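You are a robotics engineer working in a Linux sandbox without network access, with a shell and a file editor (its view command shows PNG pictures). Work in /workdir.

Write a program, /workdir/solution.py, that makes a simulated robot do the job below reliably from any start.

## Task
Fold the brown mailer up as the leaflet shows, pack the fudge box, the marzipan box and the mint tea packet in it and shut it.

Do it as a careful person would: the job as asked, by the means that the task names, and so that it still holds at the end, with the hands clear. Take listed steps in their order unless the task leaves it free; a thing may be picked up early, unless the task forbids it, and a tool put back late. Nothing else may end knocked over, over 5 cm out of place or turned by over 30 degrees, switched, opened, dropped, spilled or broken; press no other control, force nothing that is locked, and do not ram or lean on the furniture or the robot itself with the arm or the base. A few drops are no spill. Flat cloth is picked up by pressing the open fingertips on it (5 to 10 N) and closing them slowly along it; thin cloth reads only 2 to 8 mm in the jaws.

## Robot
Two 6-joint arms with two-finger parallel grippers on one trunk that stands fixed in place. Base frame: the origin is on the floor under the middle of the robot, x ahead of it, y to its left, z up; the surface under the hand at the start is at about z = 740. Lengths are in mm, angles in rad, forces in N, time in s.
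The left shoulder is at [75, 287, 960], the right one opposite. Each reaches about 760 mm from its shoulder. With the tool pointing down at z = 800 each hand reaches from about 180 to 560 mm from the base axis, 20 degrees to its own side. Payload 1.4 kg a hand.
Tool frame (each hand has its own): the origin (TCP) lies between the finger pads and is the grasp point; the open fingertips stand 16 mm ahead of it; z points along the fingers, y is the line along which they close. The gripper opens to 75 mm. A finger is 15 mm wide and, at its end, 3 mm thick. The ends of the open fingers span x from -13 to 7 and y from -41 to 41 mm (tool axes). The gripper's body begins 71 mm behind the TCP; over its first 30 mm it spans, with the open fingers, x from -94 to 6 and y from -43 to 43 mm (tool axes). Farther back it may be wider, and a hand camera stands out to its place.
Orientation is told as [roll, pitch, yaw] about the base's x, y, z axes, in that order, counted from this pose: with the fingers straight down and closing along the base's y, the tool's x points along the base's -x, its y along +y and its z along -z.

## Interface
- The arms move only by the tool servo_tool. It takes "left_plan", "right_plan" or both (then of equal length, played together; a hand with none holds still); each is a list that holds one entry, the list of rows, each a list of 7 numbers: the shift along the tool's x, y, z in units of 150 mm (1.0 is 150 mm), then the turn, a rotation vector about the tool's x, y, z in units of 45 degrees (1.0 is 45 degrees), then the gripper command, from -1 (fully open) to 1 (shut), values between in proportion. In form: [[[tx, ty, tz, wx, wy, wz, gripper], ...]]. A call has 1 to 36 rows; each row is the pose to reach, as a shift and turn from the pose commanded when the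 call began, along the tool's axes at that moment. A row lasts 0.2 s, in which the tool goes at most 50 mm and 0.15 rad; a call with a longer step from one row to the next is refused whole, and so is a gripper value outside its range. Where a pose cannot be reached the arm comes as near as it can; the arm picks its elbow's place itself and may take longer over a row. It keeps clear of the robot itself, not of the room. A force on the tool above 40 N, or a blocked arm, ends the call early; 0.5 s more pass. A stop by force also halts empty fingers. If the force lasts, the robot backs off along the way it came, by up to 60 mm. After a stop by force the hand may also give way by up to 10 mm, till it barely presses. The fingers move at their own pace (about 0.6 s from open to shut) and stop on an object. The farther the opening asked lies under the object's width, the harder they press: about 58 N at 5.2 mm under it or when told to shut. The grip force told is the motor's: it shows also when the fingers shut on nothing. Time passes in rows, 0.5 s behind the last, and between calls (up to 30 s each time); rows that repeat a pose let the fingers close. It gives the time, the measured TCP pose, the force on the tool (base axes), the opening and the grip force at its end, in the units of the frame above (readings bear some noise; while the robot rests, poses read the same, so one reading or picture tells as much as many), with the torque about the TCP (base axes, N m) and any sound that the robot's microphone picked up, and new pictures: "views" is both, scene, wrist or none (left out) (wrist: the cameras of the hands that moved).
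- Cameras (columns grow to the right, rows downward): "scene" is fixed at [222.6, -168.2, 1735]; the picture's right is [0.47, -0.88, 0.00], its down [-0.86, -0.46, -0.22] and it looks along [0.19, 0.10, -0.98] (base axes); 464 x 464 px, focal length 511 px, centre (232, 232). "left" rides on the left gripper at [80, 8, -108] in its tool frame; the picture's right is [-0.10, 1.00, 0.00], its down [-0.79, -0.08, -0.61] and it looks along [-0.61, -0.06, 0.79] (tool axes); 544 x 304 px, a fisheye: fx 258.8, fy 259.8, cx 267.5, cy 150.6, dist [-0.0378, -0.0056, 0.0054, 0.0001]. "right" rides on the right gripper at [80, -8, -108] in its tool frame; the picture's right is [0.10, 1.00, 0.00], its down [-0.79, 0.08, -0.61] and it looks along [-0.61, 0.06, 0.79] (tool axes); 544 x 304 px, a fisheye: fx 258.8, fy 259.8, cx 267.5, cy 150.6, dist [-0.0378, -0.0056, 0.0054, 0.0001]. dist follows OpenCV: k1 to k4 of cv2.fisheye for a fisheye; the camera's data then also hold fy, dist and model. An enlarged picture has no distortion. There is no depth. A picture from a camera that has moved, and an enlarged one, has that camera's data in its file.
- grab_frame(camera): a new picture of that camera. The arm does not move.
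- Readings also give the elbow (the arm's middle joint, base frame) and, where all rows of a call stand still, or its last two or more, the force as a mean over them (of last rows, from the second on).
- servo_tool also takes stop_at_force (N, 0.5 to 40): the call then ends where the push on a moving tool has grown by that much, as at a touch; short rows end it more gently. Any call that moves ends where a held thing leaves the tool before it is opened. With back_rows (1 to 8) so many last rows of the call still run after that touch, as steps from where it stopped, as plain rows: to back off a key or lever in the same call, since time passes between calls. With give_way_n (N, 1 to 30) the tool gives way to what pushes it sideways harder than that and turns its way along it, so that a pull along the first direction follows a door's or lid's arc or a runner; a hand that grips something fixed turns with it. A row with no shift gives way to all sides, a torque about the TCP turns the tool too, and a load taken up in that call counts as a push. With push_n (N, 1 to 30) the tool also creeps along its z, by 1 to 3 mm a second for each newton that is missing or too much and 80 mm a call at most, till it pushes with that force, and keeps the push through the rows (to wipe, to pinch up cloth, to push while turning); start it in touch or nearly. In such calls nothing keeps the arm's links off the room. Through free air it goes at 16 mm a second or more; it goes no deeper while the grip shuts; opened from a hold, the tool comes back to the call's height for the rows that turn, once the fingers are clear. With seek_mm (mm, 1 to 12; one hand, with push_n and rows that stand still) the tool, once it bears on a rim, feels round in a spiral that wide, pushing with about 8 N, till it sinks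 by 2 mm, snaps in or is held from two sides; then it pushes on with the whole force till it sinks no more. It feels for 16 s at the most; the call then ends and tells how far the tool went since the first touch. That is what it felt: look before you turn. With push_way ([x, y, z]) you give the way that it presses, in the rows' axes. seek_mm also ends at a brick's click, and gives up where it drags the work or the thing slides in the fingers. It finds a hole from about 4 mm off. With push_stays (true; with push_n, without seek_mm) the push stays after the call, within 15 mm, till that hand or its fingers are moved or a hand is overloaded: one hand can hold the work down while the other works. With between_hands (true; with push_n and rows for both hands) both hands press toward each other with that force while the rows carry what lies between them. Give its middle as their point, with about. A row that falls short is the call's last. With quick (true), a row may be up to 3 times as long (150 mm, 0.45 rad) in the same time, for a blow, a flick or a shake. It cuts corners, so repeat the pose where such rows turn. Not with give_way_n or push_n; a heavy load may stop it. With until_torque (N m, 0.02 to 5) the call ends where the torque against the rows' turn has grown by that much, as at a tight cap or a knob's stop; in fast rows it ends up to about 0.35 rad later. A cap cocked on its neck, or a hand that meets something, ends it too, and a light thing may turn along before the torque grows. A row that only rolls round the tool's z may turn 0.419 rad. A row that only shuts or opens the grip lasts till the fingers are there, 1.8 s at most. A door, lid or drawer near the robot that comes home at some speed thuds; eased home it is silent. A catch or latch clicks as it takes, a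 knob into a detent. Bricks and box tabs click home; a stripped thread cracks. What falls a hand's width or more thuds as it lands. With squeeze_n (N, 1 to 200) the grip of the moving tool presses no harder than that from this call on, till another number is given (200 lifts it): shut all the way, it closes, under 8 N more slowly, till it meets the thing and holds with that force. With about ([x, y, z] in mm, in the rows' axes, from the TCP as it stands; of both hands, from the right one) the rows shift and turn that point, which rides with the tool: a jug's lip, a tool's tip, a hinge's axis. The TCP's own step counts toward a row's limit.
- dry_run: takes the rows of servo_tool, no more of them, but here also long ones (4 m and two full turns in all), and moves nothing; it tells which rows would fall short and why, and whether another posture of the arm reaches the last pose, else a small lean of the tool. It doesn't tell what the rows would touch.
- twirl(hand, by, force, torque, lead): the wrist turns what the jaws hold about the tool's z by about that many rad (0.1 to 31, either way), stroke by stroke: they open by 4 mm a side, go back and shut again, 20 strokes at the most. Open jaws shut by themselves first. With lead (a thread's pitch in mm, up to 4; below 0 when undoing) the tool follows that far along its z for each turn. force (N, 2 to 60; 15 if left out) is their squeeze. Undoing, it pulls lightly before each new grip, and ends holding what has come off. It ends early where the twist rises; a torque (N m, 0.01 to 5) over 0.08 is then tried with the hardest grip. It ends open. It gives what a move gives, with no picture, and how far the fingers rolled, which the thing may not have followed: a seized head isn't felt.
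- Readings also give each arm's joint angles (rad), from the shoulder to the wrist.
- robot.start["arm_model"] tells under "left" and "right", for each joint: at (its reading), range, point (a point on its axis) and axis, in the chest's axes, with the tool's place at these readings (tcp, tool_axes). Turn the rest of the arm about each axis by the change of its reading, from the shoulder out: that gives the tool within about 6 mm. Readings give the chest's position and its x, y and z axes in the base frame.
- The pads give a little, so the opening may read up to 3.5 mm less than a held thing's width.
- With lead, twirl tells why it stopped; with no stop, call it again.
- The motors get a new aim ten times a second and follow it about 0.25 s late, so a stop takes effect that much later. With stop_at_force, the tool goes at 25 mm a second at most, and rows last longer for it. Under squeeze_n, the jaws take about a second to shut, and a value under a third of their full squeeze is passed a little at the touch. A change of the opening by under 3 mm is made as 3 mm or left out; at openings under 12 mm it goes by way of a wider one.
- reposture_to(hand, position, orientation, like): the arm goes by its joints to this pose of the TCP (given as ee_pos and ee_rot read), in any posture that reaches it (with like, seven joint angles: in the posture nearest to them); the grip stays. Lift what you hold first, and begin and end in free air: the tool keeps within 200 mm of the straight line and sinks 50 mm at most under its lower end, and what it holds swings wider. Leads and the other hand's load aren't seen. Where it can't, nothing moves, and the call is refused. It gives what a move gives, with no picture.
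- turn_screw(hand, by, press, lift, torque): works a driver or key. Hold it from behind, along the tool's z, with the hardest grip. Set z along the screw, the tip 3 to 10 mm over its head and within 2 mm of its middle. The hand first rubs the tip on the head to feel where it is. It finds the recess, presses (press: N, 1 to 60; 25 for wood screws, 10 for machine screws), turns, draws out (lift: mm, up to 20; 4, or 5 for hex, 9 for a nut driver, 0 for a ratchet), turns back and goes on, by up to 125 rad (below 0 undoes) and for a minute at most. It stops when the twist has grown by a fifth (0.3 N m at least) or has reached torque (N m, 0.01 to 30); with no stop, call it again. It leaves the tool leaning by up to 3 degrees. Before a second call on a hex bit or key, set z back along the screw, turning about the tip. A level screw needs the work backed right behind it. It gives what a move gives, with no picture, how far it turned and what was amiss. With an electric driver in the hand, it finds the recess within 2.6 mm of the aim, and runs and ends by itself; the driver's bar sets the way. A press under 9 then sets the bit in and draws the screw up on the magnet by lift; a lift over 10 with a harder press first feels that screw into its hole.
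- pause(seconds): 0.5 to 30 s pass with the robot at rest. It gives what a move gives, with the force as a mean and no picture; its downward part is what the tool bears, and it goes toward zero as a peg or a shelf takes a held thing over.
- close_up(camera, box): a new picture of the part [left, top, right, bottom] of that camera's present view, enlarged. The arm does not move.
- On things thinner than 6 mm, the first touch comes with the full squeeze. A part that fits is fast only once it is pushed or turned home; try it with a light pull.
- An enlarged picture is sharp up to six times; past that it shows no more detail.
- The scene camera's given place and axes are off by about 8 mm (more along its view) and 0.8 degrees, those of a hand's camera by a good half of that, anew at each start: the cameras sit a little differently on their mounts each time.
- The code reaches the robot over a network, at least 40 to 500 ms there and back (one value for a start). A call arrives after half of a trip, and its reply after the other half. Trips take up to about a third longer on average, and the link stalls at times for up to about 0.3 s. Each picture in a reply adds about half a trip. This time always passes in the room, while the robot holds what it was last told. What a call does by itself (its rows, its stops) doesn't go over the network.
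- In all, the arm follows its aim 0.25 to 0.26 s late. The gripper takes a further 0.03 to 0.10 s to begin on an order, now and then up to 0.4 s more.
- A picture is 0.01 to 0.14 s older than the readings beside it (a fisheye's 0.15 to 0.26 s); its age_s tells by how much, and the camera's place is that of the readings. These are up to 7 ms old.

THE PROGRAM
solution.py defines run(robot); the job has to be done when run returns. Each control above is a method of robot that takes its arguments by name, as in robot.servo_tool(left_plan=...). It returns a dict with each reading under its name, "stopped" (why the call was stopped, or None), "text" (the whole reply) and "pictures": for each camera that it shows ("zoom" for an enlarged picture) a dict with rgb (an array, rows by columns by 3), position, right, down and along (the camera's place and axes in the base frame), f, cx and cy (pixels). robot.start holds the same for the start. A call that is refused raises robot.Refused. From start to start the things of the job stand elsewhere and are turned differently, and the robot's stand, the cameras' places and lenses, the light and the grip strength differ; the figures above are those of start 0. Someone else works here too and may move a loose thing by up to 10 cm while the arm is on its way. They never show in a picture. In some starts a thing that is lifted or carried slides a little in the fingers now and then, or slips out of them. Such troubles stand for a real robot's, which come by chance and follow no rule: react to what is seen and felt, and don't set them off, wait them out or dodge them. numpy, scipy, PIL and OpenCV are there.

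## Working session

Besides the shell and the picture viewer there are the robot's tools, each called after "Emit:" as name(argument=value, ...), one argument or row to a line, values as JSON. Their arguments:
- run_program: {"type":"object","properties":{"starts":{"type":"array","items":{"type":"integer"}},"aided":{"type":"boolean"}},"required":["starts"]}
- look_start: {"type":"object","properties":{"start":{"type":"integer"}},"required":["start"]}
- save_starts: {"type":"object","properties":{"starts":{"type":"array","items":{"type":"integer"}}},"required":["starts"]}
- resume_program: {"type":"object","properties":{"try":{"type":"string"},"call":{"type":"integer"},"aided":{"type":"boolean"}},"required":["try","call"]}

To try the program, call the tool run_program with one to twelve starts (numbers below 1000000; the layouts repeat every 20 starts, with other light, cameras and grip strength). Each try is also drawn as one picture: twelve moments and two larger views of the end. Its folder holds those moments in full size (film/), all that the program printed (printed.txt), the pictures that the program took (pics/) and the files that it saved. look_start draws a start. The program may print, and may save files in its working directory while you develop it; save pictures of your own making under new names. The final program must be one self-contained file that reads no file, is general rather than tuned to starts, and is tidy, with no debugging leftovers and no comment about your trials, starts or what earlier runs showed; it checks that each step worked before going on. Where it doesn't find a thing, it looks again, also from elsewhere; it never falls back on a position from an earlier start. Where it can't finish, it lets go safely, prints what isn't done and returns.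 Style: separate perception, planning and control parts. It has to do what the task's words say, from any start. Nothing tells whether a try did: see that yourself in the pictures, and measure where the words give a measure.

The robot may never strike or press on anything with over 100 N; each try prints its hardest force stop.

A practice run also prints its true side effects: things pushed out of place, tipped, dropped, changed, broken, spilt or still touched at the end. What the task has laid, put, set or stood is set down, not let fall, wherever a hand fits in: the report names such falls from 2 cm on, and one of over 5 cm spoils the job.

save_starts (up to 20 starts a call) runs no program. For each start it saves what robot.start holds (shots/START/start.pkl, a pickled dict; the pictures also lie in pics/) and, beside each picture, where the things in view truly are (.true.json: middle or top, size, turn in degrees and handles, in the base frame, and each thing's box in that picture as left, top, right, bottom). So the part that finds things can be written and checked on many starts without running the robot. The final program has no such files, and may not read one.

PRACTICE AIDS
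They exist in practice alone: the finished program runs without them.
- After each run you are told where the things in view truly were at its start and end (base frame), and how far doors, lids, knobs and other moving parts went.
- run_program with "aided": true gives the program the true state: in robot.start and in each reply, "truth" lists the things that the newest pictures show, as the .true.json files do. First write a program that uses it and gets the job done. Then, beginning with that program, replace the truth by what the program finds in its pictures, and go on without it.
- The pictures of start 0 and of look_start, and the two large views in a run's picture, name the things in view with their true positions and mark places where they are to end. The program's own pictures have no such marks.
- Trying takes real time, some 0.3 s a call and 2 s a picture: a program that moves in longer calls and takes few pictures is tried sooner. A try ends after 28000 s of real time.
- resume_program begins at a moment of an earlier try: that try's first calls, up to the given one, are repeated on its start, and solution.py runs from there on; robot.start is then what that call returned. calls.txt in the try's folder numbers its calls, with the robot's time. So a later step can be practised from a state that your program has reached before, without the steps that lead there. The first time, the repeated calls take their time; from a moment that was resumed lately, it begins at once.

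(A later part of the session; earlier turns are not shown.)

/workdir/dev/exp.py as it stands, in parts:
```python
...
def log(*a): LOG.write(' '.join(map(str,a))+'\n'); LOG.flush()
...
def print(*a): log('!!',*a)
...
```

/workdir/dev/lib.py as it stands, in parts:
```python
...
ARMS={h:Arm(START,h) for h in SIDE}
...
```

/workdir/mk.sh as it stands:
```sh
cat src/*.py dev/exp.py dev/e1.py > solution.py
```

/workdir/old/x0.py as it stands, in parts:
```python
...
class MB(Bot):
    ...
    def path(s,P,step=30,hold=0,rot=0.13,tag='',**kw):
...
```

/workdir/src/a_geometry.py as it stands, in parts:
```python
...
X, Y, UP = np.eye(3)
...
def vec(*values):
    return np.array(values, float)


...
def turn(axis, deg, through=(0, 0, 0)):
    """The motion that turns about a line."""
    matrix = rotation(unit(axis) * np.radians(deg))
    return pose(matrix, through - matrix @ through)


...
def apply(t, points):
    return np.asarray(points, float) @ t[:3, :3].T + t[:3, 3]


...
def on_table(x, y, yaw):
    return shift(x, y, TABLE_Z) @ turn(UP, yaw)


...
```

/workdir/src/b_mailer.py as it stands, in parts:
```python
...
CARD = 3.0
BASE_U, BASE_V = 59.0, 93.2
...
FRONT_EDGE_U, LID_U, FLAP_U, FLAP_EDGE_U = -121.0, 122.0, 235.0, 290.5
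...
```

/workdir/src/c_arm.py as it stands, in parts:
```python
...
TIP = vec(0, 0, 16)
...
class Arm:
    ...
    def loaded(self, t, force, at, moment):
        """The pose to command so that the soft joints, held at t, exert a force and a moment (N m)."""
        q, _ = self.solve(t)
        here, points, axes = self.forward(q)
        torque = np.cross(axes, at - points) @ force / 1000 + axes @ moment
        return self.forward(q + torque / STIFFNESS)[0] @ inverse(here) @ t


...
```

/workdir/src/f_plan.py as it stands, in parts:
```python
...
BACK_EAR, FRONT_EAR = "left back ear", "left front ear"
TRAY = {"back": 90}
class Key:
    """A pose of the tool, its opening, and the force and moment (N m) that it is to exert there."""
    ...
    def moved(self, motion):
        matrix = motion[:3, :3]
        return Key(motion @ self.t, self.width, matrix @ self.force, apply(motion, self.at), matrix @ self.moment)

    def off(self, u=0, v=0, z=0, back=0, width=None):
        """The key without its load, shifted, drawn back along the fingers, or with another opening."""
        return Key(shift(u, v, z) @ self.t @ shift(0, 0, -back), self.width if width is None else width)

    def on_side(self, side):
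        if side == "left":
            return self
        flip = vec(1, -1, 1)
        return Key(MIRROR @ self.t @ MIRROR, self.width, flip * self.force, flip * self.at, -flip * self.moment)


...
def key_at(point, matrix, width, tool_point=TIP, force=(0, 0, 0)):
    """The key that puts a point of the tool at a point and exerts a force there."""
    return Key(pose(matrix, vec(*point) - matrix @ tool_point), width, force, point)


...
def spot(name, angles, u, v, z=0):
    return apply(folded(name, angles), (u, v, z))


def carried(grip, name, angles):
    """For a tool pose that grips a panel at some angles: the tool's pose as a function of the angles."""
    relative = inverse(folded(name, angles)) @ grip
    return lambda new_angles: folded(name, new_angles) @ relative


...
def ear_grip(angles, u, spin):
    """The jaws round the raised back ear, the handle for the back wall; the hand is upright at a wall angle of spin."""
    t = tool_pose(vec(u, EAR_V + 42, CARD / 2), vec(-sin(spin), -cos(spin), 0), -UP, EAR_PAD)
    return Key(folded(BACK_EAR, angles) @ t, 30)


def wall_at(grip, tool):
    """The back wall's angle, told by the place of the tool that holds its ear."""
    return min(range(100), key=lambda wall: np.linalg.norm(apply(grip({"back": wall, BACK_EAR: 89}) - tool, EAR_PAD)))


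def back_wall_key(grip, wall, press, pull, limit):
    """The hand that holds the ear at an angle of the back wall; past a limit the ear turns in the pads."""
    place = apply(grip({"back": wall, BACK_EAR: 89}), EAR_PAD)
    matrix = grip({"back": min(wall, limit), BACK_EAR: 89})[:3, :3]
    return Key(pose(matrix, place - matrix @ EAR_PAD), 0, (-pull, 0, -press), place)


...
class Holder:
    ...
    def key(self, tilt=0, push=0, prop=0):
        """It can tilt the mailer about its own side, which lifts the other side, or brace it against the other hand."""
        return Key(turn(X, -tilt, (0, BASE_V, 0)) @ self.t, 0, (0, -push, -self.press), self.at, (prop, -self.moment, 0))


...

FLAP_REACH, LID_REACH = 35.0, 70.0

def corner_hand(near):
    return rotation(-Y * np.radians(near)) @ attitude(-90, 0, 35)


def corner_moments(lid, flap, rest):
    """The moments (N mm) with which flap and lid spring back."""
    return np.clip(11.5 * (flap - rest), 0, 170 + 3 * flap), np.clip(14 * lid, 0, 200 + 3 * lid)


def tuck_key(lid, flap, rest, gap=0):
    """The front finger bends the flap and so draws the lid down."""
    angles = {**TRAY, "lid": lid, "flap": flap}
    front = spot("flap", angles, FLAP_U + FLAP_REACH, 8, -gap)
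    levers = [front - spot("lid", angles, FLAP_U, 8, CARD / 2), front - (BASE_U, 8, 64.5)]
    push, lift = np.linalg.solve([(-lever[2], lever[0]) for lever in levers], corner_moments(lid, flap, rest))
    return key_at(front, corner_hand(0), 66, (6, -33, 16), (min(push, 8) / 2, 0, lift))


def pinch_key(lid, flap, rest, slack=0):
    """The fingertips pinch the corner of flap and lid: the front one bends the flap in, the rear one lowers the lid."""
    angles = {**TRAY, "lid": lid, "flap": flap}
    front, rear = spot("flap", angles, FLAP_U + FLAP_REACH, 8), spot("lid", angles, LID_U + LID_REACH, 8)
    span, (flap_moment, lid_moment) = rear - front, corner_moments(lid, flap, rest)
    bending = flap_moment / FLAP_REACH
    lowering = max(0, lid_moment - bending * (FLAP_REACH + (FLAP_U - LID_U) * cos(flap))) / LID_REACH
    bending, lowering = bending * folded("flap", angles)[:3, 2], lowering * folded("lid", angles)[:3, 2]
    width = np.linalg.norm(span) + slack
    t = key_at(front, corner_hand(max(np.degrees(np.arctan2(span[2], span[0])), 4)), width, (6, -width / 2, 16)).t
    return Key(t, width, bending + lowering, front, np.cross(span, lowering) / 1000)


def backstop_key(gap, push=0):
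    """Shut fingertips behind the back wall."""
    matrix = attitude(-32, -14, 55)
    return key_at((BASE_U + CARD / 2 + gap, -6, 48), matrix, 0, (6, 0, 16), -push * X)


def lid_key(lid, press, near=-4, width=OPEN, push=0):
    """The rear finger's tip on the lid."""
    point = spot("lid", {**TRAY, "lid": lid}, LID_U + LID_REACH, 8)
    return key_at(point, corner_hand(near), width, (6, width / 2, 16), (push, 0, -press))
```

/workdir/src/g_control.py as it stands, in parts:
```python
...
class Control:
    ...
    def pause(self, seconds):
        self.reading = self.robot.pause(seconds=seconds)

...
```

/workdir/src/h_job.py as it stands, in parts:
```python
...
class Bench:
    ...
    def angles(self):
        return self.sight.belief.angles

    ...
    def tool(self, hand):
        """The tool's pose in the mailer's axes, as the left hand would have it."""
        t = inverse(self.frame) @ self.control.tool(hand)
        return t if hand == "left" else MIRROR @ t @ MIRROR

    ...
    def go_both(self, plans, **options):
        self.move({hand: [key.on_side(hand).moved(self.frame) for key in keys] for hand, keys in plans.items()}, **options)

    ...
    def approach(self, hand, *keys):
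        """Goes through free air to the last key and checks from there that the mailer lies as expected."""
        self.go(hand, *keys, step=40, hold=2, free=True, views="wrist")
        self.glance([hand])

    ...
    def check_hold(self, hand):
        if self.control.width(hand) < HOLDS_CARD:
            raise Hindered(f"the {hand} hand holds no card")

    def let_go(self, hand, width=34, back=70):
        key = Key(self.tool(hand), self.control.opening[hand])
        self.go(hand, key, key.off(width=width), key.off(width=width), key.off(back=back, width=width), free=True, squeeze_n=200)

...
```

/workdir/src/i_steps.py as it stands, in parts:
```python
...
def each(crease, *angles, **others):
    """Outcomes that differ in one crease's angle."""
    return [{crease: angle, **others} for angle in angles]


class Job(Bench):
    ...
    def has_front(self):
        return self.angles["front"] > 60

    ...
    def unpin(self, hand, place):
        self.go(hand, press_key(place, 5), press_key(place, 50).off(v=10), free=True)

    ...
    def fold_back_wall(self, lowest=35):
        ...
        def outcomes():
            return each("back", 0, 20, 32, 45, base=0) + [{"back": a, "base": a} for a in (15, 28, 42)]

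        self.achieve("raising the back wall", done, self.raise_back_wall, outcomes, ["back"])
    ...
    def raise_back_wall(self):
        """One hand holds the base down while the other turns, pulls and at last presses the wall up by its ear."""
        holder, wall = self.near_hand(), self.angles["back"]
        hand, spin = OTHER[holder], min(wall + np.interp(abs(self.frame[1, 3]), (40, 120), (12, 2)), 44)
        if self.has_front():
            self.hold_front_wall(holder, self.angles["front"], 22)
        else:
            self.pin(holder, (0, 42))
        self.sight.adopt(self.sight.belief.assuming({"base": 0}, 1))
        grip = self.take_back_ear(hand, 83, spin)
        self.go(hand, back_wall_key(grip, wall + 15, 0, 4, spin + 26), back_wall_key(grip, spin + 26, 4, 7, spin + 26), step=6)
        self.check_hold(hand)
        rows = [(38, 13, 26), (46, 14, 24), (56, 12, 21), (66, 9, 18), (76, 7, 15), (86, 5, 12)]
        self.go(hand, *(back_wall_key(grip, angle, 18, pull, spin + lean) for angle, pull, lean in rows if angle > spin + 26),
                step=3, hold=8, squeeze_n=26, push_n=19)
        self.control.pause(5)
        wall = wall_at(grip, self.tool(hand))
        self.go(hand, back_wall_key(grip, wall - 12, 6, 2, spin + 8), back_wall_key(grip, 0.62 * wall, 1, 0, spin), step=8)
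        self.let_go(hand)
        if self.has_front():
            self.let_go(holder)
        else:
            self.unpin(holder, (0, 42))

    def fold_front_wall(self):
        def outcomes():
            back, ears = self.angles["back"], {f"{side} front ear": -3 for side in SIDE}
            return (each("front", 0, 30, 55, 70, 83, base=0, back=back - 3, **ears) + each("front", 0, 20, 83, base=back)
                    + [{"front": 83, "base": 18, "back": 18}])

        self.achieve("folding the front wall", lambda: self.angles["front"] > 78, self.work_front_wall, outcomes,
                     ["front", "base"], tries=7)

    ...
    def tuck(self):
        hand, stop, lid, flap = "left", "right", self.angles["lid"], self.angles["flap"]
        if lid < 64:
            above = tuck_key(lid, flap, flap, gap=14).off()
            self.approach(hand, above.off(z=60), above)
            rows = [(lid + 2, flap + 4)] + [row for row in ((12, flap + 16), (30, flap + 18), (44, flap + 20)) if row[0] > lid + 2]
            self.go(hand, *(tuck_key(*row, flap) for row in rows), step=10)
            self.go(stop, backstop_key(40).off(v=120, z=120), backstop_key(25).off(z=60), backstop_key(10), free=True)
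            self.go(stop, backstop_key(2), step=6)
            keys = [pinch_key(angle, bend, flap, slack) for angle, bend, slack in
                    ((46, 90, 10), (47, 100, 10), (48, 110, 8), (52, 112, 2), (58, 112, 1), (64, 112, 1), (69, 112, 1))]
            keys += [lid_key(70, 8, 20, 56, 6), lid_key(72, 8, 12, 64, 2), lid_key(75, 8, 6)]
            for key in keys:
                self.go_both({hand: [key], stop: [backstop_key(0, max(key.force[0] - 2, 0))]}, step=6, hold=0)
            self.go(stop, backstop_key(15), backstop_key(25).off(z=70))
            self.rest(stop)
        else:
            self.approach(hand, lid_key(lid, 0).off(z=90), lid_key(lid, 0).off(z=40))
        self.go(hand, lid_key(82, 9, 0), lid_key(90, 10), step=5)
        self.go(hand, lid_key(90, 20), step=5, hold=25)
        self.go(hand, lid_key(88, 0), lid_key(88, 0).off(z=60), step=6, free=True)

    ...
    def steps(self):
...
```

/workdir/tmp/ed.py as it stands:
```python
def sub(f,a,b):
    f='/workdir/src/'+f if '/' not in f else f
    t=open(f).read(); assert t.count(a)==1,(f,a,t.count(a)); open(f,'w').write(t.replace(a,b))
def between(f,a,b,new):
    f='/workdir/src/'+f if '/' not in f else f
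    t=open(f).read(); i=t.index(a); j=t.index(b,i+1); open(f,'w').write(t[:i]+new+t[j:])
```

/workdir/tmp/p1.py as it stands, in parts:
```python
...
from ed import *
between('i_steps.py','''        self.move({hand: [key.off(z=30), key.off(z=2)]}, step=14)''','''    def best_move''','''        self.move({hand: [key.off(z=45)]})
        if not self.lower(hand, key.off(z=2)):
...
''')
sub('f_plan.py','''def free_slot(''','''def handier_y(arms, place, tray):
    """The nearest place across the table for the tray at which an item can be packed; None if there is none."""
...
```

View /workdir/tmp/a.png

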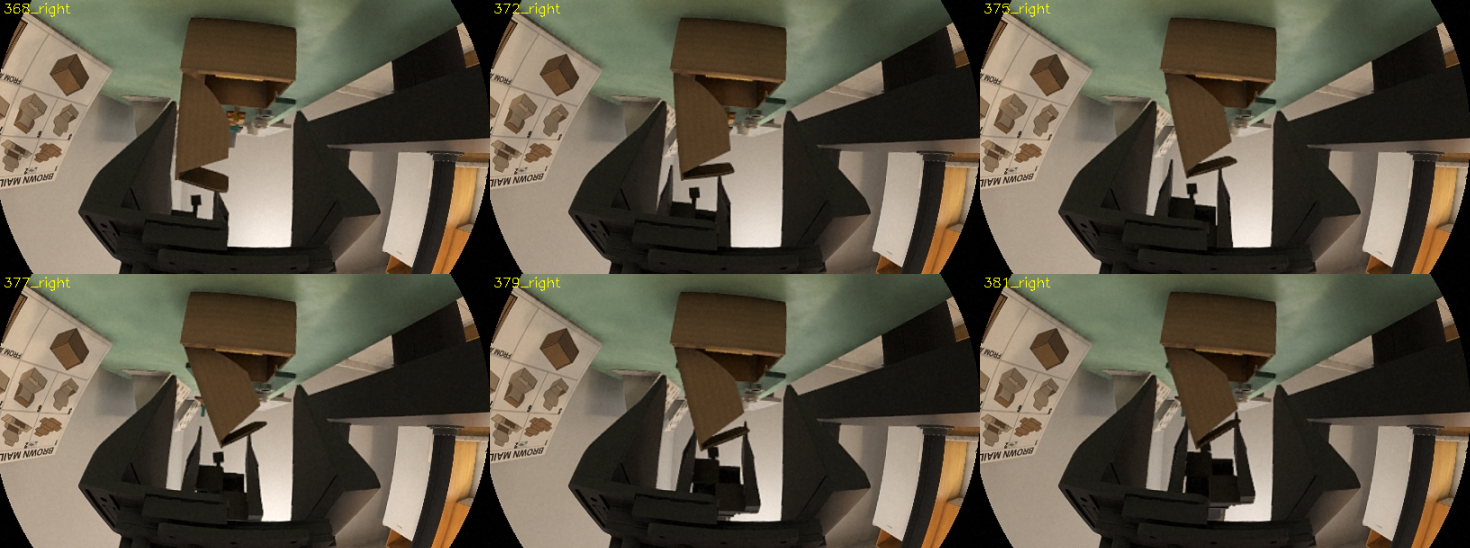

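```bash
cd /workdir && cat > tmp/p.py <<'E'
import sys; sys.path.insert(0,'tmp')
from ed import *
sub('f_plan.py','FLAP_REACH, LID_REACH = 35.0, 70.0','FLAP_REACH, LID_REACH = 31.0, 74.0')
sub('f_plan.py','return np.clip(11.5 * (flap - rest), 0, 170 + 3 * flap), np.clip(14 * lid, 0, 200 + 3 * lid)','return np.clip(9 * (flap - rest), 0, 120 + 3 * flap), np.clip(14 * lid, 0, 200 + 3 * lid)')
between('f_plan.py','def tuck_key(','def pinch_key(','''def tuck_key(lid, flap, gap=0):
    """The front finger presses on the flap near its crease and so draws the lid down; the rear one is close behind the lid."""
    reach, near, push = (np.interp(lid, (10, 46), ends) for ends in ((17, 26), (-14, 0), (2, 3)))
    front = spot("flap", {**TRAY, "lid": lid, "flap": flap}, FLAP_U + reach, 8, -gap)
    return key_at(front, corner_hand(near), 54, (6, -27, 16), (-push * (gap == 0), 0, -4 * (gap == 0)))


''')
between('i_steps.py','            above = tuck_key(lid, flap, flap, gap=14).off()','            for key in keys:','''            above = tuck_key(lid, flap, gap=16)
            self.approach(hand, above.off(z=60), above)
            lid = self.angles["lid"]
            rows = [(lid, flap + 5)] + [row for row in ((14, flap + 12), (30, flap + 16), (46, flap + 22)) if row[0] > lid + 2]
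            self.go(hand, *(tuck_key(*row) for row in rows), step=10)
            self.go(stop, backstop_key(40).off(v=120, z=120), backstop_key(25).off(z=60), backstop_key(10), free=True)
            self.go(stop, backstop_key(2), step=6)
            keys = [pinch_key(angle, bend, flap, slack) for angle, bend, slack in
                    ((48, 88, 4), (49, 100, 4), (51, 108, 3), (54, 112, 2), (59, 112, 1), (64, 112, 1), (69, 112, 1))]
            keys += [lid_key(70, 8, 20, 52, 6), lid_key(72, 8, 12, 62, 2), lid_key(75, 8, 6)]
''')
# back wall
between('i_steps.py','        self.go(hand, back_wall_key(grip, wall + 15, 0, 4, spin + 26)','    def fold_front_wall(self):','''        turning = [(wall + 15, 0, 4), (spin + 24, 3, 7), (spin + 36, 7, 7)]
        self.go(hand, *(back_wall_key(grip, *row, 90) for row in turning), step=6, hold=2)
        self.check_hold(hand)
        pressing = [(44, 13, 36), (54, 10, 35), (64, 6, 34), (74, 3, 33), (85, 1, 32)]
        self.go(hand, *(back_wall_key(grip, angle, 18, pull, spin + lean) for angle, pull, lean in pressing if angle > spin + 36),
                step=3, hold=8, squeeze_n=26, push_n=19)
        self.control.pause(5)
        held = Key(self.tool(hand), 0, -3 * UP)
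        back = 0.36 * wall_at(grip, held.t) + 6
        self.go(hand, *(held.moved(turn(Y, part * back, (BASE_U, 0, CARD / 2))) for part in (0.5, 1)), step=8)
        if not self.has_front():
            self.unpin(holder, (0, 42))
        self.let_go(hand)
        if self.has_front():
            self.let_go(holder)

''')
sub('i_steps.py','''            return each("back", 0, 20, 32, 45, base=0) + [{"back": a, "base": a} for a in (15, 28, 42)]
''','''            return each("back", 0, 20, 32, 45, base=0, lid=0) + [{"back": a, "base": a, "lid": 0} for a in (15, 28, 42)]
''')
E
python3 tmp/p.py; cat > dev/e1.py <<'E'
FIX=False; WATCH=(4,5)+tuple(range(8,15))
def fine(j,stage,least=3):
    go=j.go
    def g(h,*keys,**k):
        if j.stage in stage and len(keys)>=least and not k.get('free'):
            for q in keys[:-1]: go(h,q,**{**k,'hold':1}); log('    want',apply(q.t,TIP).round())
            go(h,keys[-1],**k); log('    want',apply(keys[-1].t,TIP).round()); return
        return go(h,*keys,**k)
    j.go=g
def main(j,first): fine(j,[14]); steps(j,first)
E
sh mk.sh; python3 - <<'E'
import sys; sys.path.insert(0,'/workdir/dev')
from lib import *
def room(h,key,fr):
    k=key.on_side(h).moved(fr); A=ARMS[h]; return A.room(A.loaded(k.t,k.force,k.at,k.moment))
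for fr in (on_table(365,30,0),on_table(375,20,0)):
  print([int(100*room('left',tuck_key(*r),fr)) for r in ((-8,57,16),(0,57,16),(0,62),(14,69),(30,73),(46,79))],[int(pinch_key(a,b,57,s).width) for a,b,s in ((48, 88, 4), (49, 100, 4), (51, 108, 3), (54, 112, 2), (59, 112, 1), (64, 112, 1), (69, 112, 1))])
for wall in (0,25):
  for x in (320,345):
    o=''
    for y in (0,-60,-120):
      spin=min(wall + np.interp(abs(y), (40, 120), (12, 2)), 44)
      fr=on_table(x,y,0); A={'back':wall,BACK_EAR:87}
      g=ear_grip(A,83,spin); grip=carried(g.t,BACK_EAR,A)
      ks=[back_wall_key(grip,spin+36,7,7,90)]+[back_wall_key(grip,a,18,p,spin+l) for a,p,l in [(44, 13, 36), (54, 10, 35), (64, 6, 34), (74, 3, 33), (85, 1, 32)] if a>spin+36]
      o+=' |'+' '.join('%3.0f'%(100*room('left',k,fr)) for k in ks)
    print(wall,x,o)
E
```

```text
[-9, 7, 13, 26, 46, 59] [56, 51, 47, 44, 43, 43, 43]
[-15, 0, 8, 22, 42, 58] [56, 51, 47, 44, 43, 43, 43]
0 320  |  5  -5  -4  -3  -3 |  7  -4  -2  -2  -2 | 11  -2  -2  -1  -1  -1
0 345  | 17   6   8   9   9 | 19   8   9  10  10 | 23   9   9  10  11  11
25 320  | -3  -3  -3 | -2  -2  -2 |  1  -1  -1  -1
25 345  |  9   9   9 | 10  10  10 | 13  10  11  11
```

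```bash
cd /workdir && cat > tmp/p.py <<'E'
import sys; sys.path.insert(0,'tmp')
from ed import *
sub('i_steps.py','(spin + 36, 7, 7)]','(spin + 35, 7, 7)]')
sub('i_steps.py','[(44, 13, 36), (54, 10, 35), (64, 6, 34), (74, 3, 33), (85, 1, 32)]','[(44, 13, 33), (54, 11, 30), (64, 7, 30), (74, 3, 30), (84, 1, 29)]')
sub('i_steps.py','if angle > spin + 36)','if angle > spin + 35)')
sub('i_steps.py','(40, 120), (12, 2))','(60, 120), (12, 7))')
E
python3 tmp/p.py; sh mk.sh
```

```text
(no output)
```

Emit:
resume_program(
  try="118_start0",
  call=312,
  aided=true,
)

```text
start 0: the program ran to its end; ended at 982 s after 47 calls; force stops 1, the hardest at 41 N; side effects: none; picture: runs/120_start0/film.png
truly, at the start (base frame, mm): brown mailer middle [307.0, -45.0, 741.0], turned -65.0 degrees; fudge box middle [508.0, 228.0, 749.0], turned -31.0 degrees; brown mailer inside top [311.0, -44.0, 743.0], turned -65.0 degrees; marzipan box middle [251.0, -256.0, 749.0], turned -16.0 degrees; mint tea packet middle [545.0, -277.0, 749.0], turned 94.0 degrees; brown mailer left outer wall middle [255.0, 68.0, 741.0], turned to -0.0 degrees (shut 90.0, open 0.0); brown mailer left wall top middle [240.0, 100.0, 741.0], turned to 0.0 degrees (shut 90.0, open 0.0); brown mailer left inner wall middle [226.0, 131.0, 741.0], turned to 0.0 degrees (shut 90.0, open 0.0); brown mailer left back ear middle [340.0, 97.0, 741.0], turned to 0.0 degrees (shut 90.0, open 0.0); brown mailer right front ear middle [275.0, -188.0, 741.0], turned to -0.0 degrees (shut 90.0, open 0.0); brown mailer left front ear middle [178.0, 23.0, 741.0], turned to -0.0 degrees (shut 90.0, open 0.0); brown mailer right inner wall middle [389.0, -222.0, 741.0], turned to 0.0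 degrees (shut 90.0, open 0.0); brown mailer right wall top middle [374.0, -191.0, 741.0], turned to 0.0 degrees (shut 90.0, open 0.0); brown mailer right outer wall middle [360.0, -159.0, 741.0], turned to -0.0 degrees (shut 90.0, open 0.0); long slat middle [361.0, -403.0, 770.0], turned -180.0 degrees; brown mailer back wall middle [390.0, -7.0, 741.0], turned to -0.0 degrees (shut 90.0, open 0.0)
truly, at the end (base frame, mm): brown mailer middle [338.0, 41.0, 741.0], turned -93.0 degrees; brown mailer right wall top middle [333.0, -49.0, 805.0], turned to 82.9 degrees (shut 90.0, open 0.0); brown mailer left wall top middle [342.0, 131.0, 805.0], turned to 82.1 degrees (shut 90.0, open 0.0); brown mailer right lid wing middle [331.0, -38.0, 789.0], turned to 95.7 degrees (shut 90.0, open 0.0); brown mailer right outer wall middle [333.0, -52.0, 773.0], turned to 89.6 degrees (shut 90.0, open 0.0); brown mailer left lid wing middle [339.0, 121.0, 789.0], turned to 95.7 degrees (shut 90.0, open 0.0); brown mailer left outer wall middle [342.0, 135.0, 773.0], turned to 89.6 degrees (shut 90.0, open 0.0); brown mailer left inner wall middle [342.0, 128.0, 774.0], turned to 97.2 degrees (shut 90.0, open 0.0); thumb screw middle [351.0, 431.0, 779.0], turned -90.0 degrees; waste strainer middle [261.0, 431.0, 765.0], turned -90.0 degrees; brown mailer lid middle [339.0, 41.0, 812.0], turned to 81.6 degrees (shut 90.0, open 0.0); brown mailer tuck flap middle [282.0, 44.0, 791.0], turned to 96.8 degrees (shut 90.0, open 0.0); brown mailer front wall middle [278.0, 44.0, 773.0], turned to 89.4 degrees (shut 90.0, open 0.0); brown mailer back wall middle [396.0, 38.0, 773.0], turned to 90.9 degrees (shut 90.0, open 0.0); waste cover middle [441.0, 431.0, 765.0], turned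 -90.0 degrees; long slat middle [361.0, -402.0, 770.0], turned 180.0 degrees
truly, parts that move: brown mailer left outer wall turns from 90 (shut) to 0 (open) degrees: -0 at the start, -0 to 89.6 on the way, 89.6 at the end; brown mailer left wall top turns from 90 (shut) to 0 (open) degrees: 0 at the start, 0 to 82.1 on the way, 82.1 at the end; brown mailer left inner wall turns from 90 (shut) to 0 (open) degrees: 0 at the start, 0 to 97.2 on the way, 97.2 at the end; brown mailer left back ear turns from 90 (shut) to 0 (open) degrees: 0 at the start, 0 to 89.5 on the way, 89.5 at the end; brown mailer right front ear turns from 90 (shut) to 0 (open) degrees: -0 at the start, -0 to -0 on the way, -0 at the end; brown mailer left front ear turns from 90 (shut) to 0 (open) degrees: -0 at the start, -0 to -0 on the way, -0 at the end; brown mailer right inner wall turns from 90 (shut) to 0 (open) degrees: 0 at the start, 0 to 96.4 on the way, 96.4 at the end; brown mailer right wall top turns from 90 (shut) to 0 (open) degrees: 0 at the start, 0 to 82.9 on the way, 82.9 at the end
```

```bash
cd /workdir && ./lg "" 150
```

```text
--- 120_start0
resume 0.6 118_start0/sta stage 13
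== 13 fold the left wing
== 14 shut the lid
shut? False 2.5~0.5 sh0.00 -1.0
313 L[71 3 200] F[-5 2 0] w54 M[363 32]0
 glance sh0.52/20 [0 0 0] d[-1 -4]-0.3 Lwing:100/96 lid:3/-1
314 L[56 6 176] F[9 -2 6] w54 flap=86 lid=4
 want [66 3 182]
315 L[29 5 168] F[7 -2 3] w54 lid=15
 want [41 3 175]
316 L[-6 7 150] F[5 -2 3] w54 flap=80 lid=31
 want [8 3 159]
317 L[-32 8 122] F[4 -2 2] w54 flap=71 lid=51
 want [-17 3 132]
318 R[72 8 51] F[0 0 3] w0
319 R[66 8 45] F[8 1 -2] w0
320 L[-18 11 114] F[0 1 2] w58 R[65 8 45] F[9 4 -2] w0 M[363 31]0 flap=100
321 L[-10 11 110] F[-8 3 3] w52 R[63 7 46] F[6 0 -1] w0 flap=120
322 L[-6 11 104] F[3 -2 1] w47 R[60 7 46] F[9 1 -2] w0 M[359 31]0 flap=133 lid=45
323 L[0 10 104] F[2 -3 1] w44 R[53 6 46] F[9 2 -1] w0 M[352 31]-1 flap=140 lid=32
324 L[-1 10 101] F[2 -1 2] w41 R[49 6 47] F[5 2 0] w0 M[346 31]-1 lid=29
325 L[-4 11 96] F[1 -3 3] w42 R[48 6 48] F[1 0 1] w0 M[346 31]-2 lid=35
326 L[-6 11 91] F[-5 2 9] w43 R[48 7 48] F[6 1 0] w0 lid=40
327 L[-10 9 90] F[-6 0 11] w52/4 R[52 7 48] F[3 0 -2] w0 M[347 30]-2 flap=128 lid=39
328 L[-8 9 92] F[-3 1 15] w63/6 R[63 8 47] F[-2 -1 -1] w0 M[347 31]-2 t6 flap=110
329 L[-12 5 90] F[-1 3 15] w75 R[64 8 47] F[-2 -1 0] w0 M[348 31]-2 t10 flap=90 lid=45
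330 R[91 7 114] F[-1 1 -2] w0 M[348 31]-3 t10
331 R[-36 -208 170] F[-5 0 -2] w75
332 L[5 6 80] F[-5 6 32] w75 M[352 30]-3 t23 back=84 lid=59
333 L[13 3 89] F[-4 4 18] w75 row 7 (left hand): limit at 41 N (the readings are from afte
!! shutting the lid: stopped in row 7 (left hand): the force on the tool passed its limit at 41 N (the readings are from after the stop); the commande
334 L[-7 47 135] F[0 -2 -3] w75 M[360 40]-4 back=89 flap=80 lid=26
335 L[-41 209 176] F[-5 -1 -1] w75 R[-38 -210 172] F[3 1 -1] w75
S@335 n2 sh0.90 lid=27~0.4 d[0 -4]-0.2 Lwing:100/96 flap:75/80 Rwing:100/96
shut? False 27.3~0.4 sh0.90 27.3
336 L[7 4 171] F[1 0 3] w54
 glance sh0.87/41 [0 0 0] d[1 -3]-0.7 Rwing:100/96
337 L[5 6 157] F[-2 0 2] w54 lid=29
 want [16 3 161]
338 L[-7 8 146] F[6 -2 1] w54 flap=83 lid=35
 want [10 3 153]
339 L[-29 8 119] F[6 0 0] w54 back=91 flap=81 lid=51
 want [-12 3 127]
340 R[74 8 54] F[0 -2 2] w0
341 R[65 7 45] F[7 2 -3] w0
342 L[-31 8 117] F[4 0 1] w57 R[65 7 44] F[7 2 -3] w0 flap=85
343 L[-19 10 112] F[0 1 3] w52 R[65 7 45] F[-2 -1 -1] w0 M[361 39]-4 flap=108 lid=49
344 L[-17 9 107] F[2 -1 0] w47 R[64 7 45] F[2 -1 -1] w0 flap=118 lid=52
345 L[-19 10 102] F[2 -2 0] w44 R[62 7 45] F[-3 -3 1] w0 M[359 39]-5 flap=123 lid=55
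346 L[-22 10 96] F[2 -1 2] w42 R[61 7 45] F[9 2 -2] w0 M[358 40]-5 flap=128 lid=59
347 L[-25 10 90] F[2 0 1] w42 R[59 7 45] F[7 2 -3] w0 M[357 40]-5 lid=63
348 L[-27 10 83] F[-1 0 4] w42 R[59 7 44] F[4 1 -3] w0 M[356 39]-5 lid=68
349 L[-25 9 85] F[-4 1 3] w52 R[58 7 45] F[5 0 0] w0 M[355 39]-5 flap=123 lid=61
350 L[-36 8 83] F[-3 2 3] w62 R[63 7 46] F[-1 -2 -1] w0 M[351 40]-5 flap=107 lid=66
351 L[-53 10 79] F[-3 1 4] w75 R[63 6 46] F[1 0 -1] w0 M[341 41]-3 flap=102 lid=74
352 R[90 8 112] F[0 0 -4] w0 M[337 42]-3 lid=77
353 R[-22 -210 170] F[5 1 0] w75
354 L[-61 8 70] F[-5 3 18] w75 flap=88 lid=91
355 L[-64 12 67] F[-1 4 24] w75
356 L[-53 4 130] F[1 0 -4] w75 M[338 41]-3 flap=97 lid=82
357 L[-57 207 175] F[-4 -1 -1] w75 R[-23 -213 171] F[1 1 -2] w75
S@357 n2 sh0.83 lid=84~0.7 d[0 -3]0.2 flap:101/97 Rwing:100/96
358 L[-33 136 82] F[-1 1 2] w75
359 L[-49 206 172] F[-5 0 -2] w75
shut? True 84.1~0.7 sh0.83 81.6
END stage 14 cpu 3 calls 47 {'Lout': 90, 'Ltop': 82, 'Lin': 97, 'Lbe': 90, 'Rfe': 90, 'Lfe': 90, 'Rin': 96, 'Rtop': 83, 'Rout': 90, 'back': 91, 'Lwing
```

```bash
cd /workdir && cat > tmp/p.py <<'E'
import sys; sys.path.insert(0,'tmp')
from ed import *
between('f_plan.py','def corner_moments(','def tuck_key(','')
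sub('f_plan.py','''    reach, near, push = (np.interp(lid, (10, 46), ends) for ends in ((17, 26), (-14, 0), (2, 3)))
''','''    reach, near = np.interp(lid, (10, 46), (18, 28)), np.interp(lid, (10, 46), (-14, 0))
''')
sub('f_plan.py','(-push * (gap == 0), 0, -4 * (gap == 0)))','vec(-1, 0, -3) * (gap == 0))')
between('f_plan.py','def pinch_key(','def backstop_key(','''def pinch_key(lid, flap, push):
    """The fingertips pinch the corner of flap and lid: the opening sets the flap's bend, the height sets the lid's."""
    angles = {**TRAY, "lid": lid, "flap": flap}
    front, rear = spot("flap", angles, FLAP_U + FLAP_REACH, 8), spot("lid", angles, LID_U + LID_REACH, 8)
    span = rear - front
    matrix = corner_hand(np.degrees(np.arctan2(span[2], span[0])))
    return key_at((front + rear) / 2, matrix, np.linalg.norm(span), (6, 0, 16), (push, 0, -4))


''')
sub('f_plan.py','FLAP_REACH, LID_REACH = 31.0, 74.0','FLAP_REACH, LID_REACH = 33.0, 73.0')
between('i_steps.py','            keys = [pinch_key(angle, bend, flap, slack)','            self.go(stop, backstop_key(15)','''            keys = [pinch_key(*row) for row in ((48, 90, 2), (50, 102, 4), (54, 110, 5), (63, 111, 5), (72, 108, 4))]
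            keys += [lid_key(73, 6, 20, 56, 2), lid_key(75, 6, 10, 66), lid_key(78, 7, 4)]
            self.go_both({hand: keys, stop: [backstop_key(0, 2)]}, step=6)
''')
sub('i_steps.py','(46, flap + 22))','(45, flap + 22))')
E
python3 tmp/p.py; cat > dev/e1.py <<'E'
FIX=False; WATCH=(4,5)+tuple(range(8,15))
def fine(j,stage,least=3):
    go=j.go_both
    def g(plans,**k):
        h=max(plans,key=lambda h:len(plans[h])); keys=plans[h]
        if j.stage in stage and len(keys)>=least and not k.get('free'):
            for q in keys: go({**plans,h:[q]},**{**k,'hold':k.get('hold',1) if q is keys[-1] else 0}); log('    want',apply(q.t,TIP).round())
            return
        return go(plans,**k)
    j.go_both=g
def main(j,first): fine(j,[14]); steps(j,14)
E
sh mk.sh
```

```text
(no output)
```

Emit:
resume_program(
  try="118_start0",
  call=312,
  aided=true,
)

```text
start 0: the program ran to its end; ended at 947 s after 26 calls; force stops 0; side effects: none; picture: runs/121_start0/film.png
truly, at the start (base frame, mm): brown mailer middle [307.0, -45.0, 741.0], turned -65.0 degrees; fudge box middle [508.0, 228.0, 749.0], turned -31.0 degrees; brown mailer inside top [311.0, -44.0, 743.0], turned -65.0 degrees; marzipan box middle [251.0, -256.0, 749.0], turned -16.0 degrees; mint tea packet middle [545.0, -277.0, 749.0], turned 94.0 degrees; brown mailer left outer wall middle [255.0, 68.0, 741.0], turned to -0.0 degrees (shut 90.0, open 0.0); brown mailer left wall top middle [240.0, 100.0, 741.0], turned to 0.0 degrees (shut 90.0, open 0.0); brown mailer left inner wall middle [226.0, 131.0, 741.0], turned to 0.0 degrees (shut 90.0, open 0.0); brown mailer left back ear middle [340.0, 97.0, 741.0], turned to 0.0 degrees (shut 90.0, open 0.0); brown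 mailer right front ear middle [275.0, -188.0, 741.0], turned to -0.0 degrees (shut 90.0, open 0.0); brown mailer left front ear middle [178.0, 23.0, 741.0], turned to -0.0 degrees (shut 90.0, open 0.0); brown mailer right inner wall middle [389.0, -222.0, 741.0], turned to 0.0 degrees (shut 90.0, open 0.0); brown mailer right wall top middle [374.0, -191.0, 741.0], turned to 0.0 degrees (shut 90.0, open 0.0); brown mailer right outer wall middle [360.0, -159.0, 741.0], turned to -0.0 degrees (shut 90.0, open 0.0); long slat middle [361.0, -403.0, 770.0], turned -180.0 degrees; brown mailer back wall middle [390.0, -7.0, 741.0], turned to -0.0 degrees (shut 90.0, open 0.0)
truly, at the end (base frame, mm): brown mailer middle [341.0, 32.0, 741.0], turned -91.0 degrees; brown mailer right wall top middle [339.0, -58.0, 805.0], turned to 82.9 degrees (shut 90.0, open 0.0); brown mailer left wall top middle [343.0, 122.0, 805.0], turned to 82.1 degrees (shut 90.0, open 0.0); brown mailer right outer wall middle [339.0, -62.0, 773.0], turned to 89.6 degrees (shut 90.0, open 0.0); brown mailer right inner wall middle [339.0, -54.0, 774.0], turned to 96.4 degrees (shut 90.0, open 0.0); brown mailer right lid wing middle [340.0, -47.0, 779.0], turned to 96.5 degrees (shut 90.0, open 0.0); brown mailer left outer wall middle [343.0, 125.0, 773.0], turned to 89.6 degrees (shut 90.0, open 0.0); brown mailer left inner wall middle [343.0, 118.0, 774.0], turned to 97.2 degrees (shut 90.0, open 0.0); brown mailer left lid wing middle [343.0, 112.0, 779.0], turned to 95.7 degrees (shut 90.0, open 0.0); thumb screw middle [351.0, 431.0, 779.0], turned -90.0 degrees; brown mailer lid middle [341.0, 32.0, 802.0], turned to 91.5 degrees (shut 90.0, open 0.0); waste strainer middle [261.0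, 431.0, 765.0], turned -90.0 degrees; brown mailer front wall middle [281.0, 33.0, 773.0], turned to 89.3 degrees (shut 90.0, open 0.0); brown mailer tuck flap middle [284.0, 33.0, 772.0], turned to 88.1 degrees (shut 90.0, open 0.0); long slat middle [361.0, -402.0, 770.0], turned 180.0 degrees; brown mailer back wall middle [399.0, 31.0, 773.0], turned to 90.8 degrees (shut 90.0, open 0.0)
truly, parts that move: brown mailer left outer wall turns from 90 (shut) to 0 (open) degrees: -0 at the start, -0 to 89.6 on the way, 89.6 at the end; brown mailer left wall top turns from 90 (shut) to 0 (open) degrees: 0 at the start, 0 to 82.1 on the way, 82.1 at the end; brown mailer left inner wall turns from 90 (shut) to 0 (open) degrees: 0 at the start, 0 to 97.2 on the way, 97.2 at the end; brown mailer left back ear turns from 90 (shut) to 0 (open) degrees: 0 at the start, 0 to 89.5 on the way, 89.5 at the end; brown mailer right front ear turns from 90 (shut) to 0 (open) degrees: -0 at the start, -0 to -0 on the way, -0 at the end; brown mailer left front ear turns from 90 (shut) to 0 (open) degrees: -0 at the start, -0 to 89.5 on the way, 89.5 at the end; brown mailer right inner wall turns from 90 (shut) to 0 (open) degrees: 0 at the start, 0 to 96.4 on the way, 96.4 at the end; brown mailer right wall top turns from 90 (shut) to 0 (open) degrees: 0 at the start, 0 to 82.9 on the way, 82.9 at the end
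```

```bash
cd /workdir && sed -i "s/^def sub/def sub/" tmp/ed.py; ./lg "" 150 | sed ':a;N;$!ba;s/\n want/ want/g'
```

```text
--- 121_start0
resume 0.6 118_start0/sta stage 13
== 14 shut the lid
shut? False 2.5~0.5 sh0.00 -1.0
313 L[69 4 200] F[-9 3 -2] w54 M[363 32]0
 glance sh0.36/15 [0 0 0] d[-1 -4]-0.3 Lwing:100/96 lid:3/-1
!! shutting the lid: the mailer is not where it was
314 L[86 42 249] F[-2 1 -2] w75
315 L[-41 210 174] F[6 0 0] w75 R[-41 -211 173] F[5 1 1] w75
S@315 n2 sh0.84 lid=2~1.2 d[2 -4]0.3 Rwing:101/97
shut? False 1.6~1.2 sh0.84 -1.0
316 L[77 4 201] F[1 0 2] w54
 glance sh0.79/25 [0 2 0] d[1 -5]-0.5 Rwing:101/97
317 L[59 7 180] F[8 -2 4] w54 flap=77 lid=4 want [69 3 185]
318 L[30 7 171] F[7 0 4] w54 lid=16 want [40 3 177]
319 L[-1 6 154] F[5 0 4] w54 flap=73 lid=34 want [6 3 161]
320 L[-29 9 127] F[4 -2 3] w54 flap=79 lid=46 want [-19 3 135]
321 R[75 6 52] F[1 -1 3] w0
322 R[65 6 44] F[8 2 -3] w0
323 L[-24 8 113] F[-2 0 3] w55 R[64 7 44] F[2 -1 -4] w0 M[363 31]0 flap=94 lid=52 want [-21 3 119]
324 L[-26 8 106] F[2 -1 3] w49 R[64 7 44] F[3 0 -2] w0 flap=101 lid=57 want [-20 3 114]
325 L[-27 7 99] F[0 -1 2] w45 R[64 7 44] F[3 0 -1] w0 M[364 30]0 flap=108 lid=62 want [-22 3 107]
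326 L[-30 8 85] F[1 -2 0] w44 R[66 7 43] F[3 0 -3] w0 M[366 31]0 lid=71 want [-27 3 94]
327 L[-31 7 75] F[-2 3 9] w47 R[67 7 43] F[3 0 -2] w0 M[366 31]-1 flap=111 lid=77 want [-32 3 80]
328 L[-32 8 76] F[-2 1 3] w56 R[65 6 43] F[5 2 -2] w0 M[364 31]-1 flap=102 front=88 want [-38 3 81]
329 L[-38 8 75] F[-2 2 4] w66 R[61 6 44] F[4 1 -3] w0 M[354 31]-1 flap=99 lid=76 want [-44 3 83]
330 L[-44 9 73] F[-2 0 4] w75 R[61 6 44] F[3 1 -2] w0 M[344 32]-1 lid=79 want [-50 3 82]
331 R[92 8 110] F[-1 2 -3] w0 M[341 32]-1 flap=97 lid=82
332 R[-35 -208 170] F[5 1 0] w75 M[340 32]-1
333 L[-51 8 68] F[-6 5 22] w74 flap=88 lid=92
334 L[-56 12 63] F[-1 3 24] w74
335 L[-49 4 127] F[1 0 -4] w75 M[341 32]-1
336 L[-40 210 175] F[-6 -1 -2] w75 R[-37 -210 171] F[4 1 0] w75
S@336 n2 sh0.83 lid=87~0.8 d[-1 -3]-0.1 lid:87/92 flap:100/88 Rwing:101/96
337 L[-32 136 82] F[-1 1 2] w75
338 L[-43 209 173] F[-5 -1 -2] w75
shut? True 89.4~1.1 sh0.85 91.5
END stage 14 cpu 4 calls 26 {'Lout': 90, 'Ltop': 82, 'Lin': 97, 'Lbe': 90, 'Rfe': 90, 'Lfe': 90, 'Rin': 96, 'Rtop': 83, 'Rout': 90, 'back': 91, 'Lwing
```

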